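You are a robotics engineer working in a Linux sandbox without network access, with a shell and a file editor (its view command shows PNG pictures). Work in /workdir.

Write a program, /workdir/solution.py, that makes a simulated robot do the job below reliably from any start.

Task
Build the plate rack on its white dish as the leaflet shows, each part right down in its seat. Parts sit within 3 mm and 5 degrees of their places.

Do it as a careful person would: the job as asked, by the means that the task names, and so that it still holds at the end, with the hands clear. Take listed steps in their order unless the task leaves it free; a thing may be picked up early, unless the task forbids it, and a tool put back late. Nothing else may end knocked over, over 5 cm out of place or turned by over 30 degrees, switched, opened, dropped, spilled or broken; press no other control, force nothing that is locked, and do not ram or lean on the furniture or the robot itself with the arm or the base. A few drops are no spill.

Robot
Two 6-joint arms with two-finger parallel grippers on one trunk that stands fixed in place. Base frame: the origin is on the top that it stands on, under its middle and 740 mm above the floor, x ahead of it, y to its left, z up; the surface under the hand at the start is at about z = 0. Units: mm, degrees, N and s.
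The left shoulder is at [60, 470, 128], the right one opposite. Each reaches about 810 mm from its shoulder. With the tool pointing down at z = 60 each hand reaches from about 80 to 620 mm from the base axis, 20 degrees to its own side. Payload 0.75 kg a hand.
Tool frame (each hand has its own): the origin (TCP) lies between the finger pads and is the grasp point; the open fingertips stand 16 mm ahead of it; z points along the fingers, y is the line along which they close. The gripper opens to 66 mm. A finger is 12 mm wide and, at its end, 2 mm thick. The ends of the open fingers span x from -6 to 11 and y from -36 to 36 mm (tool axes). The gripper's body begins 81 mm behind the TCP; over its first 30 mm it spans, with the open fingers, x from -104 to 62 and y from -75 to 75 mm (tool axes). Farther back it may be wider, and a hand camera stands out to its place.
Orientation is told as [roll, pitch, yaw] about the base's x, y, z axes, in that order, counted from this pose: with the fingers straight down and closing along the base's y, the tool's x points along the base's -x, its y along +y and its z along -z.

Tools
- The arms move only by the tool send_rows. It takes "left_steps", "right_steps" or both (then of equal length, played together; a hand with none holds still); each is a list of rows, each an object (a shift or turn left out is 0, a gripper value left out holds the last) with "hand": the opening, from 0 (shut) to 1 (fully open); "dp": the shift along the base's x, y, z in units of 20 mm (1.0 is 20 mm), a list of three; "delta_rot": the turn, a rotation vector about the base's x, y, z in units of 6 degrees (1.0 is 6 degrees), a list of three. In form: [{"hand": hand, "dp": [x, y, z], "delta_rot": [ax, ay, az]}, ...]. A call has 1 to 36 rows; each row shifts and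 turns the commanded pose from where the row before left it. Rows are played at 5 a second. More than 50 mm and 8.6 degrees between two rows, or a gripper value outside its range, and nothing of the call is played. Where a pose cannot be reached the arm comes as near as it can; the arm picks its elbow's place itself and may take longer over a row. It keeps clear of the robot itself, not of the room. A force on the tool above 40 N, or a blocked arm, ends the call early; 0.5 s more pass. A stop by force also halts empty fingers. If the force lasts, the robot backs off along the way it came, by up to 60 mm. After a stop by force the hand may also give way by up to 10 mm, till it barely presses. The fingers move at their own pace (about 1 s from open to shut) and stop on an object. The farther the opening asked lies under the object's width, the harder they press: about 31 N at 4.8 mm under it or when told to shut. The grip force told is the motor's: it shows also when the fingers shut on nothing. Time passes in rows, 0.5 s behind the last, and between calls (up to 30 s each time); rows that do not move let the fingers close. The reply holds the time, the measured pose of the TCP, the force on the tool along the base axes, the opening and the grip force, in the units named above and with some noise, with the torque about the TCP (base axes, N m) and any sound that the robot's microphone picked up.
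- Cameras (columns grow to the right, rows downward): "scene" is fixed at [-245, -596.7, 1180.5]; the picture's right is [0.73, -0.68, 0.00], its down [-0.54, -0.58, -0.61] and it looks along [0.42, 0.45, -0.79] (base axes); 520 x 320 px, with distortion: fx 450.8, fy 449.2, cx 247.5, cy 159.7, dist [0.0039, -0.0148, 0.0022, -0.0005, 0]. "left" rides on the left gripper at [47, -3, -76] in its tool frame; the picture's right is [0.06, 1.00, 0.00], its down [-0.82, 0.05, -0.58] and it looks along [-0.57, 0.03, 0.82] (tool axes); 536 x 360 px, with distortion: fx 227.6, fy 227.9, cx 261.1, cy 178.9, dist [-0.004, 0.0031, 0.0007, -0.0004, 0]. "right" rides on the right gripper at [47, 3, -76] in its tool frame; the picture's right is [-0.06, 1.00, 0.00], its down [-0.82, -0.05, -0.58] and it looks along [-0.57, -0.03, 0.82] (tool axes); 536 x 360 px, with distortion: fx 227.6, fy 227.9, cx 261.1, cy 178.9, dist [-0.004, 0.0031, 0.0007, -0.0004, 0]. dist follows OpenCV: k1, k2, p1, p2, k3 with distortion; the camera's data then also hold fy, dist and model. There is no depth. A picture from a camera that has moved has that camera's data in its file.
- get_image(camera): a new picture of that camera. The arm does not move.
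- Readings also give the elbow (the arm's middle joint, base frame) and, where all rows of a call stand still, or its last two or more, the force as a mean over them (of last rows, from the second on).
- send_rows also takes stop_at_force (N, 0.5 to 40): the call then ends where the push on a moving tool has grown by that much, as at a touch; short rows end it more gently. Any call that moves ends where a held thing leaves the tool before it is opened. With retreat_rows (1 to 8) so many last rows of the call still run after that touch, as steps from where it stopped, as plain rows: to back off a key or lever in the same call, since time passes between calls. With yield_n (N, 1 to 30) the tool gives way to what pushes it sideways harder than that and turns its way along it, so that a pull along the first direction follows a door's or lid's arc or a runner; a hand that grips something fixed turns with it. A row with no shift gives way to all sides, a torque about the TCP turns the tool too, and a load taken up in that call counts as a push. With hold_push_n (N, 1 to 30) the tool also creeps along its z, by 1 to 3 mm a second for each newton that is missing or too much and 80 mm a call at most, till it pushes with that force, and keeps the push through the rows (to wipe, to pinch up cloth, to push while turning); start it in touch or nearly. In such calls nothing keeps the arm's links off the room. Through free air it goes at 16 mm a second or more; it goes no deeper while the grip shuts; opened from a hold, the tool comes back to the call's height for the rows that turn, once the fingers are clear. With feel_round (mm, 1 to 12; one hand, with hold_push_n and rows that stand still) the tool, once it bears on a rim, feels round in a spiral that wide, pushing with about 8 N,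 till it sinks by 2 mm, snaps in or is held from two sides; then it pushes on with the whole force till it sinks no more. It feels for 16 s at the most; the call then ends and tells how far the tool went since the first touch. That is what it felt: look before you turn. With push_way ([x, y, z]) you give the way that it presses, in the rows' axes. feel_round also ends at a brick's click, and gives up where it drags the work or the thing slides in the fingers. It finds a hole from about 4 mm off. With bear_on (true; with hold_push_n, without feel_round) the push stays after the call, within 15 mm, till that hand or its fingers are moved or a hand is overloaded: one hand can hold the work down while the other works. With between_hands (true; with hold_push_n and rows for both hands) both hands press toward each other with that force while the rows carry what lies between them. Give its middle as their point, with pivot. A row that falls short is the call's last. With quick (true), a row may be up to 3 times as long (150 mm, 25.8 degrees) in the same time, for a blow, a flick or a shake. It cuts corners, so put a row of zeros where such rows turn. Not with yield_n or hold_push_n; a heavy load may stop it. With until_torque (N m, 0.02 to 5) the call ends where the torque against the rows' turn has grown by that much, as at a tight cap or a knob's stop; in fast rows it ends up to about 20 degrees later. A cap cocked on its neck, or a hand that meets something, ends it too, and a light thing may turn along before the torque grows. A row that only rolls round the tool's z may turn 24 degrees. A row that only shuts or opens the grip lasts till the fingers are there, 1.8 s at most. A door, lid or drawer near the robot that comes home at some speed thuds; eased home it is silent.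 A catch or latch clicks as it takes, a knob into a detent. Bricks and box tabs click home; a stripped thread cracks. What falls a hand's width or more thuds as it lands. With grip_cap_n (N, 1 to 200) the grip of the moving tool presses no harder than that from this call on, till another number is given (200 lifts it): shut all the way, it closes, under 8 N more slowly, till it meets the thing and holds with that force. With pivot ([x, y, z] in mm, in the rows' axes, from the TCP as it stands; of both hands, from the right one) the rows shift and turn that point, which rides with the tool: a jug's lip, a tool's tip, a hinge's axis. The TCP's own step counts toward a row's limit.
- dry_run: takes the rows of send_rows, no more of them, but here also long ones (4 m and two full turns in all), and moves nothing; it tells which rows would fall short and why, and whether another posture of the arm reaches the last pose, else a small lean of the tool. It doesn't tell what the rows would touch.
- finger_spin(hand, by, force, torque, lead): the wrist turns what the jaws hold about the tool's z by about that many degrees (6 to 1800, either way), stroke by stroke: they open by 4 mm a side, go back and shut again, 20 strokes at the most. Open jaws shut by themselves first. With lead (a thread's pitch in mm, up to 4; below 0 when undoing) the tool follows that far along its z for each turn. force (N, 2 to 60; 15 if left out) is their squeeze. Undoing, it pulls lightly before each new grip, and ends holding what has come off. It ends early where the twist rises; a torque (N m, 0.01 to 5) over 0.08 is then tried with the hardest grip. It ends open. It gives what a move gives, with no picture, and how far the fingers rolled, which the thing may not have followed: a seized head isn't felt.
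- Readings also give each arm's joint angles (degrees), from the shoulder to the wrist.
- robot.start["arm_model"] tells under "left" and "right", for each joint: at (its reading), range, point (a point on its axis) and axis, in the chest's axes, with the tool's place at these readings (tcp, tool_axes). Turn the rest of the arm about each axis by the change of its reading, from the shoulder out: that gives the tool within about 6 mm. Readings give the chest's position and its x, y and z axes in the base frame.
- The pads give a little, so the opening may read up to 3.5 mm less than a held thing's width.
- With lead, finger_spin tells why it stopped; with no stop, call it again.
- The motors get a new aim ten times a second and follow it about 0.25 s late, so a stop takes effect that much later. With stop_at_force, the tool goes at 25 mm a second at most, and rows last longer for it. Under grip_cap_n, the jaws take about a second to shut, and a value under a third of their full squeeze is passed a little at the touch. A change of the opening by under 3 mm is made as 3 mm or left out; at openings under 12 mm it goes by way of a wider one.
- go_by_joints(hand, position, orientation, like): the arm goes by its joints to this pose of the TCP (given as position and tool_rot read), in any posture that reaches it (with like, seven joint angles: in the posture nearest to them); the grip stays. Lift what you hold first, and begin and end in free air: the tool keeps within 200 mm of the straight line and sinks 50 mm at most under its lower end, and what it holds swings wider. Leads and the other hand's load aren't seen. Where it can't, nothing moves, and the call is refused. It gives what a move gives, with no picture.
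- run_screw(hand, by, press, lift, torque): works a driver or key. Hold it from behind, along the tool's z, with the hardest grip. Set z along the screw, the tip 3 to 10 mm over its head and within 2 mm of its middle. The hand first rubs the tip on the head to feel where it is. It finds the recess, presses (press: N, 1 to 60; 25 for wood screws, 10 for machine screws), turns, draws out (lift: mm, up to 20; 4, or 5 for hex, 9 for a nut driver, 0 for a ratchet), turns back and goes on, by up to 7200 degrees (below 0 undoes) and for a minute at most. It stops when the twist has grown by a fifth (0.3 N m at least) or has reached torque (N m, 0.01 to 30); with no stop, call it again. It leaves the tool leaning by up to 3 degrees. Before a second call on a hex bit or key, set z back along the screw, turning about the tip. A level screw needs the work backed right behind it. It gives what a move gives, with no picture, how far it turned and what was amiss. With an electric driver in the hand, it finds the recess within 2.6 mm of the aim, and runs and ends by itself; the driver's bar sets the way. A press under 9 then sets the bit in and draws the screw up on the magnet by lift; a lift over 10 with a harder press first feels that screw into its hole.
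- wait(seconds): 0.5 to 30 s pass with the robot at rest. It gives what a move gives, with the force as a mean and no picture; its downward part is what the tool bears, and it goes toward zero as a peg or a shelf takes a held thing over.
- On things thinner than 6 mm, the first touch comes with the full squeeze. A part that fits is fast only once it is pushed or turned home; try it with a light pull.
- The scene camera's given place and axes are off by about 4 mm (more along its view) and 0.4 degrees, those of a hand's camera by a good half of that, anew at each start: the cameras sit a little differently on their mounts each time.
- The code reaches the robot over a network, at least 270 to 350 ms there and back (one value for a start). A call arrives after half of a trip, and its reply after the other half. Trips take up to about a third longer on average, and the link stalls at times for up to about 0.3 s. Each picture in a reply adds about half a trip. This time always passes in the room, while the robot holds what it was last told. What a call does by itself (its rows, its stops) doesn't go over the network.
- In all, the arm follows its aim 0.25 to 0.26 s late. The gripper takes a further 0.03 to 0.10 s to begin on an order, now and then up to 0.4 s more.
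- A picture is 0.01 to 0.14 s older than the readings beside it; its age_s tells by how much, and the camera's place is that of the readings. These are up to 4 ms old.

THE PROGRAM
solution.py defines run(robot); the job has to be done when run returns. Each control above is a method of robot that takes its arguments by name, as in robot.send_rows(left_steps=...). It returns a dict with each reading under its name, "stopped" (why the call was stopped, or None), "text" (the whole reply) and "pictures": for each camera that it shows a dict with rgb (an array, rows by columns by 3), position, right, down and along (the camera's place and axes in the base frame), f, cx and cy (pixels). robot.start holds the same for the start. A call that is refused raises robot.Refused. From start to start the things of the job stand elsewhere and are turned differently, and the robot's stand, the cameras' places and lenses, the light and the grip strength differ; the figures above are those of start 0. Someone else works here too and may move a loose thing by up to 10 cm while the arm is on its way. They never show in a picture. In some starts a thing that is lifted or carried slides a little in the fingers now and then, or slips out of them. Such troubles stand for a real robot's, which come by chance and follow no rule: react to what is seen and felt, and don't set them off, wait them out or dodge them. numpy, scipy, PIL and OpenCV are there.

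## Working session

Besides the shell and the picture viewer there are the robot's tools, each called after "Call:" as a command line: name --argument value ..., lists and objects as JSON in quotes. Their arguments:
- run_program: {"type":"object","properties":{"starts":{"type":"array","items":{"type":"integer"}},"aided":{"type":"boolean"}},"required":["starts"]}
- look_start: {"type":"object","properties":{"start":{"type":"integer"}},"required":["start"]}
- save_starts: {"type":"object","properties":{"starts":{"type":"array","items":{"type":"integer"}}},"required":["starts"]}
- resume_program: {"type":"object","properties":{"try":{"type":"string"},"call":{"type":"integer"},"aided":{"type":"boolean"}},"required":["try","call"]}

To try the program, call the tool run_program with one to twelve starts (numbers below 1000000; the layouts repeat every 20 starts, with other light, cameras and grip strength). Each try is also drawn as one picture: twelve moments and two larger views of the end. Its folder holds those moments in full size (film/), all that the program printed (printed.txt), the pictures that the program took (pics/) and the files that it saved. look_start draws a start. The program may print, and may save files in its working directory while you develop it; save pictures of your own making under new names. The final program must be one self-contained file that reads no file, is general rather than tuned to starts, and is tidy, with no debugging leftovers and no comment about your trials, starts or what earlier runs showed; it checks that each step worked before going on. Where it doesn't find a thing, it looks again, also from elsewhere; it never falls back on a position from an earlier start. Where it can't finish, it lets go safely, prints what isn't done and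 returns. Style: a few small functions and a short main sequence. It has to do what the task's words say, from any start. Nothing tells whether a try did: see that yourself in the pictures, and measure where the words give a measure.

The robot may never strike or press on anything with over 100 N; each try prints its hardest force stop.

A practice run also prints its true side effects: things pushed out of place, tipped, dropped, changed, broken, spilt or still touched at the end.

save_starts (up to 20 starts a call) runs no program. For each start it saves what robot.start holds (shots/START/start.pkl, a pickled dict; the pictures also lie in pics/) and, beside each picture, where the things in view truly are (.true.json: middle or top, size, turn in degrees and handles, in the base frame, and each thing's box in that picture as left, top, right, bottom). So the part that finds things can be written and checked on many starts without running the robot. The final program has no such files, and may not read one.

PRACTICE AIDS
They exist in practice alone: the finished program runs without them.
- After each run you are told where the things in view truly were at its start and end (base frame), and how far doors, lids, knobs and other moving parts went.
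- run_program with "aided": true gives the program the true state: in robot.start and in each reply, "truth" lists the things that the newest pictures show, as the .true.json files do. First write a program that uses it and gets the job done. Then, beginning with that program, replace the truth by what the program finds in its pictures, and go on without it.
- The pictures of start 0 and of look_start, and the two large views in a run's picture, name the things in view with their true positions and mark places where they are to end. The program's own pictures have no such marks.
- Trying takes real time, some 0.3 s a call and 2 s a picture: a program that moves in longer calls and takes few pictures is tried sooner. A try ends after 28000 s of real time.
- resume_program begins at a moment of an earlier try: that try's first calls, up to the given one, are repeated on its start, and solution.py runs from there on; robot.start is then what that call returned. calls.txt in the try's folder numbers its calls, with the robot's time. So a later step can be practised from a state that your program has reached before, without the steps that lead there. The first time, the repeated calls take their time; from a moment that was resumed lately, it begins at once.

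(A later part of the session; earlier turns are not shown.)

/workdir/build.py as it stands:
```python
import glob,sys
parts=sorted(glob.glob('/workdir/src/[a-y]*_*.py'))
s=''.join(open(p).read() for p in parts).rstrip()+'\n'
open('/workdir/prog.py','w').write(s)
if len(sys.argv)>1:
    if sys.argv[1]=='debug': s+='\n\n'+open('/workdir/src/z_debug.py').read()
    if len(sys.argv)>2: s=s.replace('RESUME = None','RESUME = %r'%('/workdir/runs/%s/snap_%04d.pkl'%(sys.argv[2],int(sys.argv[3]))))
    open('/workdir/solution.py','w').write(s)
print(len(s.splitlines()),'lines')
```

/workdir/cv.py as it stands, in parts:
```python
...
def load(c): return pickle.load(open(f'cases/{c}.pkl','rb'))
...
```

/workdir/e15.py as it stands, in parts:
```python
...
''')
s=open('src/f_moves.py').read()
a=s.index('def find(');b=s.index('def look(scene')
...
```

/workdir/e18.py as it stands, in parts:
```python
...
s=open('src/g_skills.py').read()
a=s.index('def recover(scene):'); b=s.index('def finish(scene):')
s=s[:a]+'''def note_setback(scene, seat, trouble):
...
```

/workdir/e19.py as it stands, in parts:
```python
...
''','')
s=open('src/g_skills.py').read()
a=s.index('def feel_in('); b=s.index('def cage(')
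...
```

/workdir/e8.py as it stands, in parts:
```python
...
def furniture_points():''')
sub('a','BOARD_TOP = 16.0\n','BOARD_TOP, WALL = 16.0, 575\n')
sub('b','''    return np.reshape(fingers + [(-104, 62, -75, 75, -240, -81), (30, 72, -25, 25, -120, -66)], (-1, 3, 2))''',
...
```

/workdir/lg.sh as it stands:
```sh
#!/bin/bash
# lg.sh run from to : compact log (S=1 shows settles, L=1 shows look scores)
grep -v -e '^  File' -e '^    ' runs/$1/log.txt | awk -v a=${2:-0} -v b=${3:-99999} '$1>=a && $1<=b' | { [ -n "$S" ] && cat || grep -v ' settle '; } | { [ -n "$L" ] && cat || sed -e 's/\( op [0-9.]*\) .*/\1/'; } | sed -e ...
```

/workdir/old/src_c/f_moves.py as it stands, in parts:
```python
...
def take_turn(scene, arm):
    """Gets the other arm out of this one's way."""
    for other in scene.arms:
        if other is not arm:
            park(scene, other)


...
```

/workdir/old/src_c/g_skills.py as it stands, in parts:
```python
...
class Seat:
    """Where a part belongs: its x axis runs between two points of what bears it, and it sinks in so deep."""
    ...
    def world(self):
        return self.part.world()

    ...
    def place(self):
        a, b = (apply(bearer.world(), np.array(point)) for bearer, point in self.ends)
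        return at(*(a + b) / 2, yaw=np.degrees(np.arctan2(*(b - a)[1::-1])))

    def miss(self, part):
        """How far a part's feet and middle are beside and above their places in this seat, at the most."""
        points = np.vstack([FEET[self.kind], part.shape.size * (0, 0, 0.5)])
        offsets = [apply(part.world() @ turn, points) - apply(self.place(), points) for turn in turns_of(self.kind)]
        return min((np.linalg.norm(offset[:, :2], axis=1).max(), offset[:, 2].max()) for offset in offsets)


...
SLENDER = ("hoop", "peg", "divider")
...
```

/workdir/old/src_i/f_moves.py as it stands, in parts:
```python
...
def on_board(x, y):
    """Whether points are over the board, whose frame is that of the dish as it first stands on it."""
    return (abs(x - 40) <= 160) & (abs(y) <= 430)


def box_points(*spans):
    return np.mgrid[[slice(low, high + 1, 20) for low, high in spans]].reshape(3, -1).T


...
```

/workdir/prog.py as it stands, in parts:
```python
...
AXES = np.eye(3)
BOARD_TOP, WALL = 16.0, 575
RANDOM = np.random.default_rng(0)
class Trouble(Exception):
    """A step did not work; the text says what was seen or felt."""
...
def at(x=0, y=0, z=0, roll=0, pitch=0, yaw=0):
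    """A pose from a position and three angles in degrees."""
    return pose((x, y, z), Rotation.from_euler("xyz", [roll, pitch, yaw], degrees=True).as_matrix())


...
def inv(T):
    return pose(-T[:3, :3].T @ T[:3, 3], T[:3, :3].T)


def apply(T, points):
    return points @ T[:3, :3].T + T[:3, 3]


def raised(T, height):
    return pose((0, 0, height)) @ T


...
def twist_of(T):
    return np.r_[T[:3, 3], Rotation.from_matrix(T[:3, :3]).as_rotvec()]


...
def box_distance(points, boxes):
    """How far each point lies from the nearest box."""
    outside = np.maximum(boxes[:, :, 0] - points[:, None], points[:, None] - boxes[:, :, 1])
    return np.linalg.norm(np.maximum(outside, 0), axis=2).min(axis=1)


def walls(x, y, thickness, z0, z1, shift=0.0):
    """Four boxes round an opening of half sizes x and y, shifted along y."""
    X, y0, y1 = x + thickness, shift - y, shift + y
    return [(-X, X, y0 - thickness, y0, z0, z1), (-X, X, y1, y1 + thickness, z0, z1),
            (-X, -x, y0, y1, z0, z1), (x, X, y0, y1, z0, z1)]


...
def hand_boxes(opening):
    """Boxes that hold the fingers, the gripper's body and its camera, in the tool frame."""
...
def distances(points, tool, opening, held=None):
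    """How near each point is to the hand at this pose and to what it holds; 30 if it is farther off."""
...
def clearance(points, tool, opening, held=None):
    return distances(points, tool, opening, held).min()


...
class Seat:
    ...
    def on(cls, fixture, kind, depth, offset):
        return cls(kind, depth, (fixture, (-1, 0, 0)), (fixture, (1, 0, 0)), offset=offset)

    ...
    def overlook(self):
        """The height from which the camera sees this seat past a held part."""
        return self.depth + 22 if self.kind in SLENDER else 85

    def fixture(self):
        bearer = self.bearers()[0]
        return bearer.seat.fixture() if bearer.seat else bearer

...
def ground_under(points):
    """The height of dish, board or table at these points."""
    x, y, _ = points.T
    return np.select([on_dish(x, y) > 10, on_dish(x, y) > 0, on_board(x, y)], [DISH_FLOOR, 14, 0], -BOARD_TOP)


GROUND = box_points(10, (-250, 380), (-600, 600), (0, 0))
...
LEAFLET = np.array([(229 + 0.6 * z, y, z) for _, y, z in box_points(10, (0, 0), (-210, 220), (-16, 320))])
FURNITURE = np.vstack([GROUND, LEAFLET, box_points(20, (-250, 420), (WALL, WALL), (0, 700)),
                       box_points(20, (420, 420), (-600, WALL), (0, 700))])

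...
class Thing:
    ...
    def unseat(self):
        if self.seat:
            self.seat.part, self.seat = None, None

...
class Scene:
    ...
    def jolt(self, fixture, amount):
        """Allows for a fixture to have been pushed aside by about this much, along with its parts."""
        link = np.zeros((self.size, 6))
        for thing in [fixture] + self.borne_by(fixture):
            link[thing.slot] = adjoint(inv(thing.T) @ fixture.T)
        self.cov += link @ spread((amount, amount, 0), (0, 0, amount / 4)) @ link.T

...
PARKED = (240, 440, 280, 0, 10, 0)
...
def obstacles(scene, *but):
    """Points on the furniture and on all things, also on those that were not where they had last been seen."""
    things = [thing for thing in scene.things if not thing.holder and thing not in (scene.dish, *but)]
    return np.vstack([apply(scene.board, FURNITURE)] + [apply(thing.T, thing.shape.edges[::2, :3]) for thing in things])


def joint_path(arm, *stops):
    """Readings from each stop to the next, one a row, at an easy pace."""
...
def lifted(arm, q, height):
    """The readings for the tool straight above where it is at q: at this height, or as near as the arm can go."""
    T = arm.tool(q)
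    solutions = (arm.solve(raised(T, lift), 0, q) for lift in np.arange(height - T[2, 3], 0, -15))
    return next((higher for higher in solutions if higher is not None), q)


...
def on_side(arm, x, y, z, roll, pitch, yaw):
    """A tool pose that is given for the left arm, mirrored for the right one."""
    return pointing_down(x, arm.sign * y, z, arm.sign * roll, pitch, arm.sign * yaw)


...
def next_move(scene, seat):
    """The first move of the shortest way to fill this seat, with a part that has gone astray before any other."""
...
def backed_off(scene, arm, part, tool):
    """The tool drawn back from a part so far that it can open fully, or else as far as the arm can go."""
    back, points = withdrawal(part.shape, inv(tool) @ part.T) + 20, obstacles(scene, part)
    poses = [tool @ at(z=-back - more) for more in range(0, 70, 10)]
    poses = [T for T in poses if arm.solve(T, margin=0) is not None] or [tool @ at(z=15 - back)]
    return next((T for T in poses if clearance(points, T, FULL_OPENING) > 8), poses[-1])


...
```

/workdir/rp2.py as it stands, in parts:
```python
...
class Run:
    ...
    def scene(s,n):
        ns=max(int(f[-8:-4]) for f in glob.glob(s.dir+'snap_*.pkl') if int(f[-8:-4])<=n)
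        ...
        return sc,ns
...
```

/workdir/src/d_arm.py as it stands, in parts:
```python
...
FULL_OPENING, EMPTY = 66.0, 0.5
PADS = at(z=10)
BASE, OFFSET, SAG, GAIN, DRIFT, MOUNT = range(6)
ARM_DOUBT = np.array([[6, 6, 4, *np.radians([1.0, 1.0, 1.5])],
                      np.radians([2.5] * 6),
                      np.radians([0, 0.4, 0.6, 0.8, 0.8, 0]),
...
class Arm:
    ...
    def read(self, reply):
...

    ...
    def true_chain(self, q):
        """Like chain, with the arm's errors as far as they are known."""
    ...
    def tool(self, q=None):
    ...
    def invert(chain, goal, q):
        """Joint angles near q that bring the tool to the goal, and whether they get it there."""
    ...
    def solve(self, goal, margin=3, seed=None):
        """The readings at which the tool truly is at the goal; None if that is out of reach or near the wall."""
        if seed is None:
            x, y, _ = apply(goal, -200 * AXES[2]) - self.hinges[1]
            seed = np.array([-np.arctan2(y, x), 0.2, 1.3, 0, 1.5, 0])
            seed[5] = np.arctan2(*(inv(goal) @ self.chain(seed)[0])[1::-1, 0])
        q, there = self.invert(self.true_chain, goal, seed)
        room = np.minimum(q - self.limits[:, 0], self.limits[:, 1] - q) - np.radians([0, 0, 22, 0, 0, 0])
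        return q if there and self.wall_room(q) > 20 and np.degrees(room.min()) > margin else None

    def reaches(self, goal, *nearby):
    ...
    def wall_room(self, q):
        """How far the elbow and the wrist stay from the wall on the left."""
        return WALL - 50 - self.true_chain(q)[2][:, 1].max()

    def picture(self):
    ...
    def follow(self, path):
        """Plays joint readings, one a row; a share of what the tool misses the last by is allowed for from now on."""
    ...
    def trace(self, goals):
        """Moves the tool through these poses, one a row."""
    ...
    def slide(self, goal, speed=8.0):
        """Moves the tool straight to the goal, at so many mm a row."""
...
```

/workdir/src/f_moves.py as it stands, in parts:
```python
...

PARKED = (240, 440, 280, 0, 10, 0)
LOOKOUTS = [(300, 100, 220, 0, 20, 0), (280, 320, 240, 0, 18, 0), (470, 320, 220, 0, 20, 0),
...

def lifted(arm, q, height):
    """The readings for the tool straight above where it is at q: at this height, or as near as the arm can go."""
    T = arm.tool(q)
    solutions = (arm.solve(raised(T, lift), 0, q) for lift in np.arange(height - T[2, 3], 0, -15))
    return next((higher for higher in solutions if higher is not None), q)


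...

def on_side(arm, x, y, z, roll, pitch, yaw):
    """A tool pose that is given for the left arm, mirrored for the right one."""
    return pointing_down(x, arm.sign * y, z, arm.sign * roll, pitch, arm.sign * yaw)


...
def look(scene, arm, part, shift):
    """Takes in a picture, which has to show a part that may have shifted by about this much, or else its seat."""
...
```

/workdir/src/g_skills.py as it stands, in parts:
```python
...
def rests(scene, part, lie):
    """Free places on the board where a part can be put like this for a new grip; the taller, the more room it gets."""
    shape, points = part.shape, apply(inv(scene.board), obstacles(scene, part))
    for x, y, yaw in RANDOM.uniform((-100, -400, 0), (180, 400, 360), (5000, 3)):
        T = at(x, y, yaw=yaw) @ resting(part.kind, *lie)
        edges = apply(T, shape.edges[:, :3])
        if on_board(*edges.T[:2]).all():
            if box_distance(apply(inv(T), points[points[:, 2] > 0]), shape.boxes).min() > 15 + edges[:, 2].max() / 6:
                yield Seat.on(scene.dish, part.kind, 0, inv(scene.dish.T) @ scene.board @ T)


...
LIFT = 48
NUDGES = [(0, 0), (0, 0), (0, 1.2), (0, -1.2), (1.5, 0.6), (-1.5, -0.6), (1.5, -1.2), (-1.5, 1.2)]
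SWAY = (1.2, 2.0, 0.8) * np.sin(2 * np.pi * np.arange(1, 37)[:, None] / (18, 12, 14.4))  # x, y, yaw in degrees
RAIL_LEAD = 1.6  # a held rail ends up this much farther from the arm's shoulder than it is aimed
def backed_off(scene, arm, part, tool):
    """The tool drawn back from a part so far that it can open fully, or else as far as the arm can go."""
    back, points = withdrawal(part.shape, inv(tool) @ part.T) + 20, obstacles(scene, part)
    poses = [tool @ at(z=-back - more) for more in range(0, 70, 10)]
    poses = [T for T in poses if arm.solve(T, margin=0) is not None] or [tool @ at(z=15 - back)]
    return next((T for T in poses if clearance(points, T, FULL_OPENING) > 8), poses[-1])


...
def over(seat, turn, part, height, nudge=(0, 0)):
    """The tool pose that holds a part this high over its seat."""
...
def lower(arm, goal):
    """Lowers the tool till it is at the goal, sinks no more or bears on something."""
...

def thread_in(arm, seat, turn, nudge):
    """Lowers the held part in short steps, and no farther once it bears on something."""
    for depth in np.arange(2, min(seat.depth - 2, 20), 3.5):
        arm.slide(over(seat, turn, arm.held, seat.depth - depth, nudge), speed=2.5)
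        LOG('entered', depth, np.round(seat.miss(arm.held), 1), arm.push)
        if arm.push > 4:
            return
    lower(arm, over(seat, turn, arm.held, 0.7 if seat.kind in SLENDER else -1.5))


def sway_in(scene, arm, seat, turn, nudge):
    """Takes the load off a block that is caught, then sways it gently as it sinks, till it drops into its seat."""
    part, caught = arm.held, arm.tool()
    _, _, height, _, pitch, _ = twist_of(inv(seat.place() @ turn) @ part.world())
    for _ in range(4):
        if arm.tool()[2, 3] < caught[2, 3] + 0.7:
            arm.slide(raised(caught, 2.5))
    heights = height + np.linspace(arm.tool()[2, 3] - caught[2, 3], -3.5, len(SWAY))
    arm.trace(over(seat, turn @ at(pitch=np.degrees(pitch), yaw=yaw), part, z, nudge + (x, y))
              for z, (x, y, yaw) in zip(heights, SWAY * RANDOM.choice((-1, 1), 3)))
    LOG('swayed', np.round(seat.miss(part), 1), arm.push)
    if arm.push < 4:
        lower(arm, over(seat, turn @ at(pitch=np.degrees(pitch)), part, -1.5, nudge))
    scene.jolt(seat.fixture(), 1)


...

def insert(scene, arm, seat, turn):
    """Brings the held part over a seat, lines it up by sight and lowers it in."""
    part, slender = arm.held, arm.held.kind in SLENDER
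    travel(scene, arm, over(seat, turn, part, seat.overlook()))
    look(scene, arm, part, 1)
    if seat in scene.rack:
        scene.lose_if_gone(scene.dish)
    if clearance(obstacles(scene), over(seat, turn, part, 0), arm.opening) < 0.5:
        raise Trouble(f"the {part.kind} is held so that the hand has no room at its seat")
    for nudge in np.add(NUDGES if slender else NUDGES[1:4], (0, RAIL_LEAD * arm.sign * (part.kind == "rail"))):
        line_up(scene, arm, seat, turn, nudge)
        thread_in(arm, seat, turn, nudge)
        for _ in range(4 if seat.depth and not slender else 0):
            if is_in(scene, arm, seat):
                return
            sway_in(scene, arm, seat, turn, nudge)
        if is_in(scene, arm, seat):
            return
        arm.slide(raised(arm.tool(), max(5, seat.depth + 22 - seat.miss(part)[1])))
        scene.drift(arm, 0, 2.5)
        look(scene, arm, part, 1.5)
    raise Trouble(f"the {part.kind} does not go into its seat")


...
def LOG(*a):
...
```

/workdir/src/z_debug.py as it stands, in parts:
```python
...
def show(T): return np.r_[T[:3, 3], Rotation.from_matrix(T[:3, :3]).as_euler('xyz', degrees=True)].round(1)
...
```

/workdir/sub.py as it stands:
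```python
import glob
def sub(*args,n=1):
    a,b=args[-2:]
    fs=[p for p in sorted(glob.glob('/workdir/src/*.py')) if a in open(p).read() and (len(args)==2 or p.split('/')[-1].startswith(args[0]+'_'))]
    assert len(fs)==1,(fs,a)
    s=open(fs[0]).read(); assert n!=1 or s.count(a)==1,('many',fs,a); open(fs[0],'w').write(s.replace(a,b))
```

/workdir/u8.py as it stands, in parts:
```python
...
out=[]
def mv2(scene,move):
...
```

```bash
cd /workdir && S=1 L=1 W=330 ./lg.sh 028_start139 438 490 | grep -v guess | sed -e 's/ held \[[^]]*\]//' -e 's/op [0-9.]* //' | cut -c1-260 | head -48; echo; S=1 W=230 ./lg.sh 028_start154 95 127 | grep -v guess | cut -c1-250 | head -24
```

```text
439 1001 look r [230.7 -74.1 202.6 -179.6 10.6 -89 ] dis?:178/0.13 hoo:85/0.50 rai:176/0.44 bar:71/0.45 rai:112/0.42 bar:119/0.54 hoo:64/0.58 hoo:49/0.28 hoo:71/0.26 hoo:55/0.30 hoo:53/0.41 hoo:57/0.51 peg:78/0.56  peg [229.8 -58.4 42.2 -0.1 -0.1 1.1] dish: [-
439 1001 check peg 0.1 0.0 1 lean 0.1
439 1001 > next_move
439 1001 === move peg 11 left grip 0
439 1001 > approach
439 1001 travel room 30 height 203 2
440 1011 travel room 30 height 199 2
442 1018 look l [222.2 -50.4 202.2 179.9 10.4 136.3] dis:307/0.22 peg:102/0.43 rai:99/0.36 rai:131/0.47 bar:66/0.39 hoo:58/0.23 hoo:109/0.39 hoo:95/0.33 peg:58/0.62 peg:52/0.66 peg:76/0.43  peg [230.2 -58.4 42.2 0.3 0.1 1.1] dish: [-80 -61.8 26.1 0.3 0.1 -0 ] 
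443 1020 settle [-1.5 1.7 21.3]
444 1022 settle [-0.5 0.7 -1.2]
445 1022 look l [223.4 -52.7 178.7 179.8 9.8 136.2] dis:176/0.21 peg:98/0.46 rai:99/0.34 rai:97/0.50 bar:51/0.38 hoo:68/0.27 hoo:108/0.31 hoo:48/0.28 peg:59/0.68 peg:53/0.64 peg:81/0.42  peg [230.5 -58.5 42.2 0.2 0.2 1 ] dish: [-80 -61.9 26 0.2 0.1 -0 ] true [
445 1022 settle [-7.3 6.1 54.4]
446 1026 settle [-1 -0.2 -1.2]
447 1026 look l [230.2 -60.1 120.7 180 9.4 136 ] dis:90/0.26 peg:105/0.46 rai:86/0.30 rai:42/0.47 bar:49/0.34 hoo:41/0.20 peg:64/0.66 peg:58/0.69 peg:79/0.46  peg [230.7 -58.5 42.2 0.2 0.2 1 ] dish: [-80 -61.9 26 0.2 0.1 -0 ] true [226 -62 97] yaw 0.0 tilt 0 e
447 1026 settle [-0.7 -1.3 -3.5]
448 1029 settle [0.3 0.4 -0.7]
448 1029 > grasp
449 1031 grasp off [0.1 -0 -0.3] [0 0.2 -0 ] op 8.5
449 1031 > lift
451 1034 look l [232.6 -59.3 173.4 180 9.7 135.7] dis:139/0.22 cup:75/0.41 rai:87/0.30 rai:111/0.50 bar:93/0.38 hoo:93/0.27 hoo:59/0.28 hoo:111/0.30 peg:53/0.62 peg:58/0.61 peg:57/0.40  peg dish: [-79.7 -62.3 75.5 -0.2 0.4 -45.4] true [227 -62 146] yaw 0.0 til
451 1034 > insert
451 1034 travel room 23 height 246 2
453 1042 look l [227.9 140.5 164.5 -180 10.4 91.5] dis?:96/0.16 cup:82/0.39 rai:85/0.38 bar:129/0.43 rai:124/0.43 hoo:64/0.26 peg:57/0.52  peg dish: [-79.6 137.6 66.6 -0.2 -0.2 -89.6] true [227 138 137] yaw -44.0 tilt 1 err [-1 -0.2 0.6]
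455 1045 look l [226.4 139.5 157.2 179.8 10.1 90.5] dis?:95/0.18 cup:88/0.37 rai:76/0.38 bar:123/0.43 rai:119/0.46 hoo:66/0.28 peg:57/0.51  peg dish: [-80.7 136.9 59.3 0.1 0.1 -90.5] true [225 137 130] yaw -45.0 tilt 0 err [-0.3 -0.2 0.3]
457 1048 look l [225.8 138.8 154.6 -179.9 10.3 91.2] dis?:95/0.16 cup:85/0.38 rai:81/0.38 bar:124/0.42 rai:117/0.43 hoo:65/0.27 peg:57/0.50  peg dish: [-81.9 135.8 56.6 -0.2 -0.1 -89.9] true [224 136 127] yaw -45.0 tilt 0 err [-0.2 -0.1 0.6]
458 1051 sink [0.1 0.1 2.4 0.1 0.1 2.4]
459 1053 entered 2.0 [0.5 18.4] 7.0
460 1053 look l [227.4 139.2 142.7 179.7 10.3 91.2] dis?:90/0.14 cup:84/0.42 rai:84/0.37 bar:125/0.39 rai:110/0.45 hoo:59/0.31 peg:57/0.48  peg dish: [-80 137.5 44.9 0 0.9 -89.8] true [226 136 115] yaw -44.0 tilt 1 err [-0.5 0.7 0.9]
460 1053 after lower [2.1 19 ]
462 1056 look l [228 137.3 165.9 180 10.1 90.8] dis?:95/0.18 cup:86/0.40 rai:83/0.38 bar:129/0.44 rai:129/0.47 hoo:75/0.27 peg:57/0.56  peg dish: [-79.7 135.5 68 -0.3 0.9 -90.2] true [227 134 138] yaw -45.0 tilt 1 err [-0.9 0.6 1 ]
464 1060 look l [227.2 139.3 157.1 179.5 10.8 91 ] dis?:95/0.19 cup:82/0.41 rai:82/0.39 bar:124/0.44 rai:118/0.46 hoo:65/0.30 peg:57/0.51  peg dish: [-79.9 136.7 59.3 0.2 0.3 -89.9] true [226 136 129] yaw -44.0 tilt 0 err [-0.6 0.5 1.3]
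466 1062 look l [225.4 138.6 152.3 179.6 11.4 91 ] dis?:92/0.15 cup:85/0.41 rai:81/0.37 bar:124/0.44 rai:117/0.46 hoo:68/0.29 peg:57/0.50  peg dish: [-81.8 135.2 54.6 0.1 -0.3 -89.9] true [224 135 125] yaw -45.0 tilt 1 err [-0.4 0.5 0.6]
467 1065 sink [-0.4 -1 -0.8 -0.4 -1 -0.8]
468 1067 sink [0 0.8 -1.5 0 0.8 -1.5]
469 1069 entered 2.0 [1 18.8] 6.2
470 1069 look l [227.4 139.4 142.9 179.3 10.8 90.6] dis?:90/0.16 cup:89/0.37 rai:82/0.35 bar:125/0.39 rai:111/0.46 hoo:60/0.31 peg:57/0.49  peg dish: [-79.4 137.2 45.2 0.5 0.5 -90.2] true [226 136 115] yaw -45.0 tilt 1 err [-0.4 0.7 1.2]
470 1069 after lower [2 19.3]
472 1073 look l [225.8 136.8 166.2 179.5 10.6 90.3] dis?:86/0.18 cup:89/0.41 rai:80/0.38 bar:128/0.44 rai:131/0.48 hoo:87/0.25 peg:58/0.59  peg dish: [-81.3 134.5 68.3 0.3 0.7 -90.6] true [224 134 139] yaw -45.0 tilt 1 err [-0.1 -0.1 0.3]
474 1076 look l [226.9 140.7 157.7 179.6 11.6 91.1] dis?:92/0.19 cup:82/0.46 rai:82/0.37 bar:123/0.45 rai:119/0.46 hoo:65/0.29 peg:57/0.55  peg dish: [-80.3 137.3 59.8 0.2 -0.1 -89.8] true [225 137 130] yaw -44.0 tilt 1 err [-0 0.5 0.8]
476 1079 look l [227.1 141.2 153.5 179.4 11.8 91.1] dis?:94/0.17 cup:82/0.44 rai:84/0.36 bar:125/0.43 rai:117/0.45 hoo:62/0.29 peg:57/0.51  peg dish: [-79.9 137.6 55.6 0.4 -0.3 -89.7] true [226 138 126] yaw -44.0 tilt 1 err [-0.8 -0.1 0.6]
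477 1082 sink [0.4 0.3 -1.9 0.4 0.3 -1.9]
478 1084 entered 2.0 [1.8 17.9] 5.7
479 1084 look l [227.8 140.7 142.1 179.6 11.2 90.6] dis?:91/0.13 cup:86/0.41 rai:83/0.38 bar:125/0.40 rai:110/0.44 hoo:57/0.30 peg:57/0.50  peg dish: [-79.5 137.8 44.3 0.2 0.1 -90.3] true [226 137 115] yaw -45.0 tilt 0 err [-0.3 0.7 0.3]
479 1084 after lower [1.2 18.4]
481 1087 look l [227.6 137.7 167.1 179.6 11.4 90.2] dis?:86/0.18 cup:89/0.43 rai:81/0.40 bar:131/0.46 rai:131/0.47 hoo:87/0.26 peg:57/0.62  peg dish: [-79.8 134.5 69.3 0.3 -0.1 -90.7] true [226 134 139] yaw -45.0 tilt 0 err [-0.5 0.6 1.3]
483 1090 look l [227.1 139.2 160.5 179.6 11.6 91 ] dis?:91/0.16 cup:83/0.40 rai:80/0.40 bar:130/0.45 rai:127/0.47 hoo:70/0.27 peg:57/0.57  peg dish: [-80.2 135.7 62.6 0.2 -0.2 -89.8] true [226 136 133] yaw -44.0 tilt 0 err [-1 -0.1 0.6]
485 1093 look l [227.3 138.6 150.6 179.9 11.1 91.4] dis?:93/0.18 cup:83/0.44 rai:83/0.38 bar:124/0.44 rai:115/0.45 hoo:64/0.30 peg:57/0.51  peg dish: [-80.5 135.8 52.7 0 0.4 -89.5] true [226 135 123] yaw -44.0 tilt 0 err [-1 0.4 0.7]
486 1096 sink [-0.1 0.2 -0.6 -0.1 0.2 -0.6]

95 298 grasp off [0.4 -0 -0.6] [0 0.1 -0 ] op 39.1
95 298 > lift
97 302 look l [472.3 355.9 86.7 179.3 -29.6 -104.5] op 39.1  bar held [51.6 20 45.7 -89.6 30.6 -179.4] dish: [125.1 297.1 57.1 90.6 -1 74.6] true [448 292 73] yaw -105.0 tilt 90 err [1.9 -0.2 -0.1]
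97 302 > insert
97 302 travel room 27 height 87 2
100 312 look l [269.1 86.3 262.7 -178.4 59.7 95.9] op 39.1  bar held [51.9 20.1 45 -89.4 30.1 -179.4] dish: [-21.4 76.4 179.2 48.3 -89.7 -43.6] true [264 74 194] yaw 112.0 tilt 90 err [0.2 0.8 1.3]
102 316 look l [269 84.7 191.5 -179.4 60.2 95.1] op 39.1  bar held [52 20.1 44.7 -89.2 30.2 -179.4] dish: [-20.3 74.5 108.4 -128.5 -89.5 133.5] true [264 72 125] yaw 68.0 tilt 90 err [1.3 0.8 -0.7]
104 320 look l [269.2 84.1 185 -179.1 60 95.4] op 39.1  bar held [52.1 20.1 44.6 -89 30.3 -179.3] dish: [-20.1 74.2 101.8 -125.5 -89.6 130.6] true [265 72 118] yaw 86.0 tilt 90 err [0.5 0.4 -0.3]
105 322 sink [0.7 0.1 2.1 0.6 0.5 2.1]
106 325 lower [0.9 -1.5 7.6] 9.0
107 325 look l [268.5 82.1 183.8 -178.9 61 95.7] op 39.1  bar held [52.7 20.1 43.7 -89 29.2 -179.4] dish: [-20.8 72 100.7 -105.6 -89.8 110.9] true [264 70 117] yaw 101.0 tilt 90 err [0.8 0.1 -0.4]
107 325 after lower [4.1 5.3]
109 328 look l [267.6 80.9 196 -178.1 60.7 95.7] op 39.1  bar held [52.8 20 43.5 -88.9 29 -179.4] dish: [-22.3 71 112.6 33.7 -89.6 -28.9] true [262 69 129] yaw 114.0 tilt 89 err [1.2 0.4 -0.2]
111 331 look l [267.7 86.3 190.9 -178.9 60.7 95.6] op 39.1  bar held [52.9 20.1 43.4 -88.8 28.9 -179.4] dish: [-21.5 76.8 107.7 99.2 -89.6 -93.7] true [263 74 124] yaw 100.0 tilt 90 err [1.1 0.8 -0.3]
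113 334 look l [266.7 86.1 183.8 -178.9 61.3 95.3] op 39.1  bar held [52.9 20.1 43.3 -88.7 28.8 -179.4] dish: [-22.4 75.8 100.7 -116.7 -89.9 121.9] true [262 73 117] yaw 104.0 tilt 90 err [1.2 1 -0.3]
114 336 sink [-0.1 -0 2 -0.6 0.6 2 ]
115 339 lower [0.5 -0.7 7.4] 9.5
116 339 look l [267.6 84 183.5 -179.1 62.3 94.8] op 39.1  bar held [53.5 20 42.5 -88.8 28.2 -179.4] dish: [-21.5 73 100.5 -103.5 -89.5 108.4] true [263 71 117] yaw 103.0 tilt 90 err [1 0.3 -0.5]
116 339 after lower [3.3 5.2]
118 342 look l [268.9 82.4 195.6 -178.6 61.8 95.3] op 39.1  bar held [53.8 19.8 42 -88.8 27.6 -179.5] dish: [-20.7 72.4 112.5 66 -89.5 -61.1] true [264 70 129] yaw 108.0 tilt 89 err [0.9 0.7 -0.5]
120 345 look l [268.3 84.4 191.8 179.8 62.4 93.9] op 39.1  bar held [53.9 19.8 41.5 -88.8 27.2 -179.6] dish: [-20.4 74.1 109.1 140 -89.4 -135 ] true [264 71 126] yaw 89.0 tilt 90 err [1.2 1.4 -1.1]
122 348 look l [265.6 82.6 183.5 -178.8 62.7 94.9] op 39.1  bar held [53.9 19.7 41.5 -88.8 27.2 -179.7] dish: [-23.8 71.8 100.7 17.9 -89.8 -13.2] true [261 69 117] yaw 112.0 tilt 90 err [0.8 1.2 -0.2]
123 350 sink [-0.5 -0.6 1.5 -0 0.1 1.5]
124 353 lower [1 -1.5 7 ] 8.7
```

```bash
cd /workdir && export OMP_NUM_THREADS=1; cat u2.py | head -20; cat > t32.py <<'EOF'
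from u2 import *
for run,snap in (('028_start124',26),('028_start139',746),('028_start154',223)):
    import glob
    f=sorted(glob.glob(f'runs/{run}/snap_*.pkl')); f=[x for x in f if int(x[-8:-4])<=snap][-1]
    sc=pickle.load(open(f,'rb')); a=sc.arms[0]
    print(f,'err',a.error[BASE].round(2),np.degrees(a.error[OFFSET]).round(1),'q',np.degrees(a.q).round(), 'hinges y',a.true_chain(a.q)[2][:,1].round(), 'board',sc.board[:3,3].round())
    g=on_side(a,*PARKED); q,there=a.invert(a.true_chain,g,a.q); print('  park',there,np.degrees(q).round(),a.true_chain(q)[2][:,1].round(), a.solve(g,0))
print(np.degrees(a.limits).round())
EOF
python t32.py
```

```text
from viz import *
import pickle,sys,time,prog
def mv(scene,move):
    arm,part,seat=move.arm,move.part,move.seat;grip=move.grip.tool
    a,b=part.T@move.take_turn@grip,seat.place()@move.set_turn@grip
    q1=arm.solve(a);q2=arm.solve(b)
    print('  ',seat.kind,scene.rack.index(seat) if seat in scene.rack else 'rest',arm.side,'grip',[g is move.grip for g in GRIPS[seat.kind]].index(True),'from',show(a@at(pitch=180)).round(),'to',show(b@at(pitch=180)).round(),np.degrees(q1).round(),np.degrees(q2).round(),
      'room',np.round(roomiest(obstacles(scene,part),a,move.grip.width)),np.round(roomiest(obstacles(scene,part),b,move.grip.width)),round(time.time()-T0[0],1));T0[0]=time.time()
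    part.unseat();part.T=seat.place();seat.part,part.seat=part,seat
prog.carry_out=mv
T0=[time.time()]
if __name__=='__main__':
  for s in sys.argv[1:]:
    sc=pickle.load(open(f'v/sc{s}.pkl','rb'));print(s)
    for seat in sc.rack: fill(sc,seat)
runs/028_start124/snap_0026.pkl err [ 0.    0.7   2.89 -0.   -0.01 -0.  ] [ 0.2  1.2 -0.5  1.  -0.5  1.8] q [  8. -26. 106.   1. 110.   9.] hinges y [471. 471. 483. 453. 438. 436.] board [308.  -3.  16.]
  park True [  8. -27. 107.   0. 110.   7.] [471. 471. 483. 454. 440. 440.] [ 0.14 -0.47  1.88  0.01  1.92  0.12]
runs/028_start139/snap_0746.pkl err [17.18 15.79  3.91 -0.    0.    0.06] [ 2.2  0.5 -0.6  2.9  2.5  0.6] q [ 63.  -6. 103.   3.  70. -31.] hinges y [486. 486. 462. 287. 200. 178.] board [307.   3.  16.]
  park True [ 14. -29. 109.  -1. 108.  13.] [486. 486. 507. 463. 442. 441.] None
runs/028_start154/snap_0161.pkl err [-0.18  4.27  2.89 -0.   -0.01 -0.  ] [-0.4  0.7 -0.3  1.5 -1.1  1.3] q [ 10. -26. 106.   0. 110.   8.] hinges y [474. 474. 487. 455. 439. 439.] board [310.  -1.  16.]
  park True [  9. -26. 106.   0. 111.   8.] [474. 474. 487. 456. 441. 441.] [ 0.16 -0.46  1.86  0.    1.93  0.14]
[[-175.  175.]
 [-104.   70.]
 [   2.  178.]
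 [-175.  175.]
 [-105.  126.]
 [-175.  175.]]
```

```bash
cd /workdir && export OMP_NUM_THREADS=1; cat > t33.py <<'EOF'
from u2 import *
import glob
sc=pickle.load(open('runs/028_start124/snap_0026.pkl','rb'))
m=next_move(sc,sc.rack[0]);a=m.arm
goal=backed_off(sc,a,m.part,m.part.T@m.take_turn@m.grip.tool);end=a.solve(goal,0);print(show(goal),np.degrees(end).round(),a.wall_room(end))
pts=obstacles(sc)
for h in (90,150,230,300):
    stops=[lifted(a,a.q,h),lifted(a,end,h)]
    print(h,[(round(clearance(pts,a.tool(q),66)),round(a.wall_room(q))) for q in joint_path(a,*stops)][::2])
q=joint_path(a,*stops)[len(joint_path(a,*stops))//2];print(show(a.tool(q)),a.true_chain(q)[2].round())
for f in sorted(glob.glob('runs/028_start139/snap*')):
    sc=pickle.load(open(f,'rb'));print(f[-8:-4],*[(a.error[BASE][:3].round(1).tolist(),np.degrees(a.error[BASE][5]).round(1).item(),np.degrees(a.error[OFFSET][0]).round(1).item()) for a in sc.arms],show(sc.dish.T)[[0,1,5]],[show(inv(sc.dish.T)@s.part.T)[[0,1,5]].round(1).tolist() for s in sc.rack[:2] if s.part])
EOF
python t33.py; tail -32 runs/028_start154/log.txt | head -3 | cut -c1-200; grep -v guess runs/028_start154/log.txt | awk '$1>=223 && $1<=228' | cut -c1-150 | uniq | head -20
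```

```text
[491.9 437.9 146.  179.1  20.1 100.9] [ -5.  12.  92.  19.  74. -91.] 21.513866987667313
90 [(30, 43), (30, 44), (30, 47), (30, 51), (30, 53), (26, 54), (17, 54), (6, 44), (2, 34), (0, 26), (0, 22)]
150 [(30, 43), (30, 44), (30, 47), (30, 51), (30, 53), (25, 54), (18, 54), (7, 44), (3, 34), (0, 26), (0, 22)]
230 [(30, 43), (30, 44), (30, 48), (30, 51), (30, 53), (24, 54), (16, 52), (6, 41), (4, 31), (0, 24), (0, 22)]
300 [(30, 43), (30, 45), (30, 48), (30, 52), (28, 54), (21, 54), (11, 48), (4, 37), (0, 27), (0, 22)]
[ 388.4  423.3  312.9 -169.8    7.3  135.1] [[ 60. 471.  83.]
 [ 60. 471. 131.]
 [106. 471. 433.]
 [300. 467. 483.]
 [397. 465. 508.]
 [393. 443. 406.]]
0026 ([3.6, 3.5, 5.8], 0.8, -1.1) ([-1.4, -4.9, -0.6], -0.2, 0.2) [308.6   1.3   1.1] []
0056 ([3.6, 3.9, 5.3], 0.8, -1.1) ([-1.2, -4.4, -0.3], -0.1, 0.1) [309.1   1.8   1. ] [[0.2, -61.1, 0.1]]
0083 ([3.6, 4.2, 5.3], 0.8, -1.1) ([-1.0, -3.6, -0.2], -0.1, 0.1) [309.4   2.4   1. ] [[-0.3, -61.3, 0.1], [0.0, 138.7, 0.0]]
0117 ([3.7, 3.7, 5.2], 0.8, -1.0) ([-1.1, -4.1, 0.2], 0.1, -0.1) [308.9   1.6   1. ] [[-0.2, -61.2, 0.1], [-0.2, 138.8, 0.0]]
0149 ([3.8, 3.7, 5.0], 0.9, -1.0) ([-1.4, -3.9, 0.1], 0.0, -0.0) [308.9   1.6   1. ] [[-0.2, -61.2, 0.0], [-0.2, 138.8, 0.0]]
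0181 ([1.3, 4.5, 4.6], 0.9, -0.9) ([-5.2, -3.3, 0.2], 0.2, -0.2) [305.7   2.2   0.9] [[0.1, -61.6, 0.1], [-0.1, 138.9, 0.0]]
0212 ([-1.3, 5.0, 4.5], 0.8, -1.1) ([-5.9, -2.9, 0.3], 0.2, -0.2) [304.2   3.2   1. ] [[0.3, -61.7, 0.0], [-0.2, 138.9, -0.0]]
0243 ([-1.3, 5.8, 4.4], 0.8, -1.2) ([-5.2, -2.1, 0.3], 0.3, -0.2) [304.6   4.2   1. ] [[0.2, -61.7, 0.0], [-0.2, 138.9, 0.0]]
0274 ([-0.4, 6.4, 4.4], 0.9, -1.0) ([-4.1, -1.5, 0.2], 0.3, -0.2) [305.8   4.8   1. ] [[0.2, -61.8, 0.0], [-0.2, 139.0, 0.1]]
0309 ([0.8, 6.1, 4.5], 0.9, -1.0) ([-2.9, -1.9, 0.2], 0.3, -0.2) [307.    4.4   1. ] [[0.2, -61.9, 0.0], [-0.2, 138.9, 0.1]]
0349 ([1.5, 5.9, 4.2], 0.8, -1.1) ([-2.4, -2.4, 0.6], 0.3, -0.2) [307.5   4.2   1. ] [[0.1, -61.9, -0.0], [-0.2, 138.9, 0.0]]
0377 ([2.2, 6.7, 4.3], 0.8, -1.1) ([-1.5, -2.5, 1.0], 0.3, -0.2) [308.2   4.9   1. ] [[-0.0, -61.9, 0.0], [-0.2, 138.9, 0.0]]
0410 ([1.9, 6.5, 4.3], 0.6, -1.3) ([-1.2, -2.8, 0.9], 0.3, -0.1) [308.2   4.7   1.1] [[-0.1, -61.9, -0.0], [-0.1, 138.8, -0.0]]
0439 ([2.5, 6.8, 4.3], 0.6, -1.3) ([-0.8, -2.7, 0.9], 0.3, -0.1) [308.6   5.    1.1] [[-0.1, -61.9, -0.0], [-0.1, 138.8, -0.0]]
0586 ([7.1, 13.9, 4.1], 1.1, -0.5) ([-1.1, 4.2, 1.2], 0.3, -0.4) [310.9  10.6   0.8] [[-0.2, -61.7, -0.0], [-0.2, 138.8, 0.0]]
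0714 ([16.3, 15.6, 4.0], 2.9, 1.7) ([0.9, 5.9, 1.0], 0.2, -0.8) [316.4  10.3   0.4] [[-0.1, -61.7, -0.0], [-0.2, 138.8, 0.0]]
0746 ([17.2, 15.8, 3.9], 3.4, 2.2) ([0.8, 6.1, 1.0], 0.2, -0.8) [316.8  10.3   0.3] [[-0.1, -61.7, -0.0], [-0.2, 138.8, 0.0]]
 228   643   travel room 2 height 390 2
 228   643   guess bar 0.26 33 [437.5 292.4  26.4  89.7   3.6  77.5]
 228   643   guess bar 0.21 32 [438.  291.7  22.3  84.9   3.4  77.5]
 223   635 look l [ 471.5  354.5   37.8 -178.4  -28.8 -103.7] op 39.1 bar:55/0.43
 223   635      bar held [  53.1   19.3   43.7  -88.5   30.2 -179.9] dish: [127.9 293.4   9.2  90.   -1.5  77. ] true [452. 288.  26.] yaw -103.0 tilt
 223   635 after lower [3.  1.1]
 223   635 > let_go
 226   643 > find
 228   643   travel room -1 height 390 0
 228   643   travel room 0 height 390 2
 228   643   travel room 2 height 390 2
 228   643   travel room 0 height 390 2
 228   643   travel room 1 height 390 2
 228   643   travel room -1 height 390 0
 228   643   travel room 0 height 390 2
 228   643   travel room -1 height 390 0
 228   643   travel room 2 height 390 2
 228   643   travel room -1 height 380 0
 228   643   travel room -1 height 390 0
 228   643   travel room 0 height 390 2
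 228   643   travel room 3 height 390 2
 228   643   travel room 0 height 390 2
 228   643   travel room 1 height 390 2
```

```bash
cd /workdir && export OMP_NUM_THREADS=1 && grep -n "WALL" src/*.py | cut -c1-140 && cat > e20.py <<'EOF'
from sub import sub
sub('a','BOARD_TOP, WALL = 16.0, 575','BOARD_TOP = 16.0')
sub('e','''FURNITURE = np.vstack([GROUND, LEAFLET, box_points(20, (-250, 420), (WALL, WALL), (0, 700)),
                       box_points(20, (420, 420), (-600, WALL), (0, 700))])''','''FURNITURE = np.vstack([GROUND, LEAFLET])''')
sub('d','''PADS = at(z=10)
''','''PADS = at(z=10)
WALLS, JOINT_RADIUS = np.array([720, 570]), 58  # the x of the back wall and the y of the left one
HAND_CORNERS = np.array([corner for box in hand_boxes(0)[-3:] for corner in product(*box)])
''')
sub('d','''        return q if there and self.wall_room(q) > 20 and np.degrees(room.min()) > margin else None
''','''        return q if there and min(np.degrees(room.min()), self.wall_room(q) / 3) > margin else None
''')
sub('d','''        """How far the elbow and the wrist stay from the wall on the left."""
        return WALL - 50 - self.true_chain(q)[2][:, 1].max()
''','''        """How far the joints and the hand stay from the walls."""
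        T, _, hinges = self.true_chain(q)
        return (WALLS - np.vstack([hinges + JOINT_RADIUS, apply(T, HAND_CORNERS)])[:, :2]).min()
''')
sub('d','out of reach or near the wall','out of reach or near a wall')
sub('f','PARKED = (240, 440, 280, 0, 10, 0)','PARKED = (240, 455, 280, 0, 10, 0)')
s=open('src/f_moves.py').read()
a=s.index('def lifted('); b=s.index('def on_side(')
s=s[:a]+'''def lifted(arm, q, height, aside=0):
    """The readings for the tool above where it is at q: at this height, or as near as the arm can go."""
    T = at(y=aside) @ arm.tool(q)
    solutions = (arm.solve(raised(T, lift), 0, q) for lift in [*np.arange(height - T[2, 3], 0, -15), 0])
    return next((higher for higher in solutions if higher is not None), q)


def room_along(arm, points, stops):
    """The least room that the hand has among these points between the stops; none if it comes too near a wall."""
    path = joint_path(arm, *stops)
    if min(map(arm.wall_room, path)) < min(0, arm.wall_room(arm.q)) - 3:
        return 0
    return min(clearance(points, arm.tool(q), arm.opening, arm.held) for q in path)


def travel(scene, arm, goal, lowest=0):
    """Goes up, across and down to the goal, only as high and as far round as is needed to stay clear."""
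    end, points, best = arm.solve(goal, margin=0), obstacles(scene), (0, [])
    if end is None:
        raise Trouble(f"the {arm.side} arm cannot reach that place")
    points = points[distances(points, arm.tool(), arm.opening, arm.held) > 4]
    heights = np.arange(max(lowest, min(arm.tool()[2, 3], goal[2, 3], 300)), 400, 20)
    for aside, height in product((0, -70), heights):
        stops = [lifted(arm, arm.q, height), lifted(arm, end, height)]
        if aside or arm.tool(sum(stops) / 2)[2, 3] < height - 30:
            stops.insert(1, lifted(arm, sum(stops) / 2, height, aside))
        room = room_along(arm, points, stops)
        if room > best[0] + 1:
            best = (room, stops)
        if room > 20:
            break
    LOG('  travel room', round(best[0]), 'height', round(height), len(best[1]), aside)
    if best[0] < 4:
        raise Trouble(f"there is no free way for the {arm.side} arm")
    arm.follow(joint_path(arm, arm.q, *best[1], end))


'''+s[b:]
open('src/f_moves.py','w').write(s)
sub('g','''    return next((T for T in poses if clearance(points, T, FULL_OPENING) > 8), poses[-1])''','''    return max(poses, key=lambda T: min(8, clearance(points, T, FULL_OPENING)))''')
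sub('g','''    """Free places on the board where a part can be put like this for a new grip; the taller, the more room it gets."""
    shape, points = part.shape, apply(inv(scene.board), obstacles(scene, part))
''','''    """Free level places where a part can be put like this for a new grip; the taller, the more room it gets."""
    shape, points = part.shape, apply(inv(scene.board), obstacles(scene, part))
    points = np.vstack([points[points[:, 2] > 0], scene.dish.shape.edges[:, :3]])
''')
sub('g','''        if on_board(*edges.T[:2]).all():
            if box_distance(apply(inv(T), points[points[:, 2] > 0]), shape.boxes).min() > 15 + edges[:, 2].max() / 6:
                yield Seat.on(scene.dish, part.kind, 0, inv(scene.dish.T) @ scene.board @ T)
''','''        ground, gap = ground_under(edges), 15 + edges[:, 2].max() / 7
        if ground.min() == ground.max() >= 0 and box_distance(apply(inv(T), points), shape.boxes).min() > gap:
            yield Seat.on(scene.dish, part.kind, 0, inv(scene.dish.T) @ scene.board @ raised(T, ground[0]))
''')
s=open('src/g_skills.py').read()
a=s.index('def thread_in('); b=s.index('def insert(')
s=s[:a]+'''def height_over(arm, seat, turn):
    return (arm.tool() - over(seat, turn, arm.held, 0))[2, 3]


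def thread_in(arm, seat, turn, nudge):
    """Lowers the held part in short steps, and no farther once it bears on something."""
    for height in np.arange(min(seat.depth, height_over(arm, seat, turn)) - 2, max(2, seat.depth - 20), -3.5):
        arm.slide(over(seat, turn, arm.held, height, nudge), speed=2.5)
        LOG('entered', round(seat.depth - height, 1), np.round(seat.miss(arm.held), 1), arm.push)
        if arm.push > 4:
            return
    lower(arm, over(seat, turn, arm.held, 0.7 if seat.kind in SLENDER else -1.5, nudge))


def sway_in(arm, seat, turn, nudge):
    """Takes the load off a part that is caught, then sways it gently as it sinks, so that it finds its way in."""
    pitch = np.degrees(twist_of(inv(seat.place() @ turn) @ arm.held.world())[4])
    turn, caught = turn @ at(pitch=pitch), arm.tool()
    ledge = height_over(arm, seat, turn)
    for _ in range(4):
        if arm.tool()[2, 3] < caught[2, 3] + 0.7:
            arm.slide(raised(caught, 2.5))
    heights = np.linspace(height_over(arm, seat, turn), ledge - 3.5, len(SWAY))
    arm.trace(over(seat, at(yaw=yaw) @ turn, arm.held, height, nudge + (x, y))
              for height, (x, y, yaw) in zip(heights, SWAY * RANDOM.choice((-1, 1), 3)))
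    LOG('swayed', np.round(seat.miss(arm.held), 1), arm.push)
    if arm.push < 4:
        thread_in(arm, seat, turn, nudge)


def is_in(scene, arm, seat):
    """Looks whether the held part has gone down into its seat, whose fixture it may have pushed a little."""
    scene.jolt(seat.fixture(), 0.4 if seat.kind in SLENDER else 1.2)
    look(scene, arm, arm.held, 1)
    LOG('after lower', np.round(seat.miss(arm.held), 1))
    return seat.miss(arm.held)[1] < max(5, seat.depth / 4)


'''+s[b:]
s=s.replace('''        for _ in range(4 if seat.depth and not slender else 0):''','''        for _ in range(SWAYS.get(part.kind, 0) if seat.depth else 0):''').replace('sway_in(scene, arm','sway_in(arm')
s=s.replace('''SWAY = (1.2, 2.0, 0.8)''','''SWAYS = dict(bar=4, rail=4, cup=4, peg=1)
SWAY = (1.6, 2.0, 0.8)''')
s=s.replace('NUDGES = [(0, 0), (0, 0), (0, 1.2), (0, -1.2), (1.5, 0.6), (-1.5, -0.6), (1.5, -1.2), (-1.5, 1.2)]','NUDGES = [(0, 0), (0, 0), (0, 1.4), (0, -1.4), (1.8, 0.8), (-1.8, -0.8), (1.5, -2.0), (-1.5, 2.0)]')
open('src/g_skills.py','w').write(s)
EOF
python e20.py && python build.py && (timeout 250 python u8.py 0 4 10 1 6 8 > v/u8a.txt 2>&1 &) ; cat > t34.py <<'EOF'
from u8 import *
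import glob
for run,snap in (('028_start154',58),('028_start134',92),('028_start124',26),('028_start120',26)):
    t=time.time();sc=pickle.load(open(f'runs/{run}/snap_{snap:04d}.pkl','rb'));out.clear()
    for a in sc.arms: a.follow=(lambda a:lambda path:setattr(a,'q',path[-1]))(a)
    for seat in sc.rack[:2]:
        while not seat.part:
            m=next_move(sc,seat);a=m.arm;print('  to',show(m.seat.place()).round())
            try:
                travel(sc,a,backed_off(sc,a,m.part,m.part.T@m.take_turn@m.grip.tool));a.q=a.solve(raised(m.part.T@m.take_turn@m.grip.tool,48))
                m.part.unseat();m.part.T=inv(m.grip.tool);m.part.holder=a;a.held=m.part;a.opening=m.grip.width
                travel(sc,a,over(m.seat,m.set_turn,m.part,m.seat.overlook()))
                T=over(m.seat,m.set_turn,m.part,0);m.part.holder=None;a.held=None;m.part.T=m.seat.place();a.opening=66;a.q=a.solve(backed_off(sc,a,m.part,T),0)
            except Trouble as e: print('TROUBLE',e);m.part.holder=None;a.held=None
            mv2(sc,m)
    print(run,*out,round(time.time()-t),flush=True)
EOF
timeout 250 python t34.py; cat v/u8a.txt
```

```text
src/a_geometry.py:17:BOARD_TOP, WALL = 16.0, 575
src/d_arm.py:124:        return WALL - 50 - self.true_chain(q)[2][:, 1].max()
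src/e_scene.py:28:FURNITURE = np.vstack([GROUND, LEAFLET, box_points(20, (-250, 420), (WALL, WALL), (0, 700)),
src/e_scene.py:29:                       box_points(20, (420, 420), (-600, WALL), (0, 700))])
1840 lines
  to [444. 283.  25.  90.   0.  96.]
  to [ 320.   18.  117. -164.   90.   -6.]
  to [311. 138.  22.   0.   0.   0.]
028_start154 bRl24/8 bRl16/0 b1l2/8 117
  to [440. 329.  25.  90.  -0. -76.]
  to [ 360.   10.  117. -169.   90.   -5.]
  to [311. 136.  22.   0.   0.  -0.]
028_start134 bRl22/8 bRl16/0 b1l2/8 98
  to [309. -65.  22.   0.   0.  -0.]
  to [311. 135.  22.   0.   0.  -0.]
028_start124 b0l1/8 b1l3/8 2
  to [308. -63.  22.   0.   0.   0.]
  to [307. 137.  22.   0.   0.   0.]
028_start120 b0l1/8 b1l0/8 2
0 b0l1/8 b1l0/7 r2l0/5 r3l3/8 h4l0/8 h5l0/8 h6l0/8 h7l0/8 h8l0/8 h9l0/8 p13r0/8 p10l0/8 p13r0/8 p11l0/8 p12r0/8 p13r0/8 c14r0/8 d15r0/8
4 b0l1/8 b1l3/7 r2l0/5 r3l3/8 h4l0/8 h5l0/8 h6l0/8 h7l0/8 h8l0/8 h9l0/8 p13r0/8 p10l0/8 p13r0/8 p11l0/8 p12r0/8 p13r0/8 c14r0/8 d15r0/8
10 b0l1/8 b1l3/8 r2l0/5 r3l3/8 h4l0/8 h5l0/8 h6l0/8 h7l0/8 h8l0/8 h9l0/8 p13r0/8 p10l0/8 p13r0/8 p11l0/8 p12r0/8 p13r0/8 c14r0/8 d15r0/8
1 b0l1/8 b1l3/8 r2l0/5 r3l3/8 h4l0/8 h5l0/8 h6l0/8 h7l0/8 h8l0/8 h9l0/8 p13r0/8 p10l0/8 p13r0/8 p11l0/8 p12r0/8 p13r0/8 c14r0/8 d15r0/8
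6 b0l1/8 b1l0/8 r2l0/5 r3l3/8 h4l0/8 h5l0/8 h6l0/8 h7l0/8 h8l0/8 h9l0/8 p13r0/8 p10l0/8 p13r0/8 p11l0/8 p12r0/8 p13r0/8 c14r0/8 d15r0/8
8 b0l1/8 b1l0/8 r2l0/5 r3l3/8 h4l0/8 h5l0/8 h6l0/8 h7l0/8 h8l0/8 h9l0/8 p13r0/8 p10l0/8 p13r0/8 p11l0/8 p12r0/8 p13r0/8 c14r0/8 d15r0/8
```

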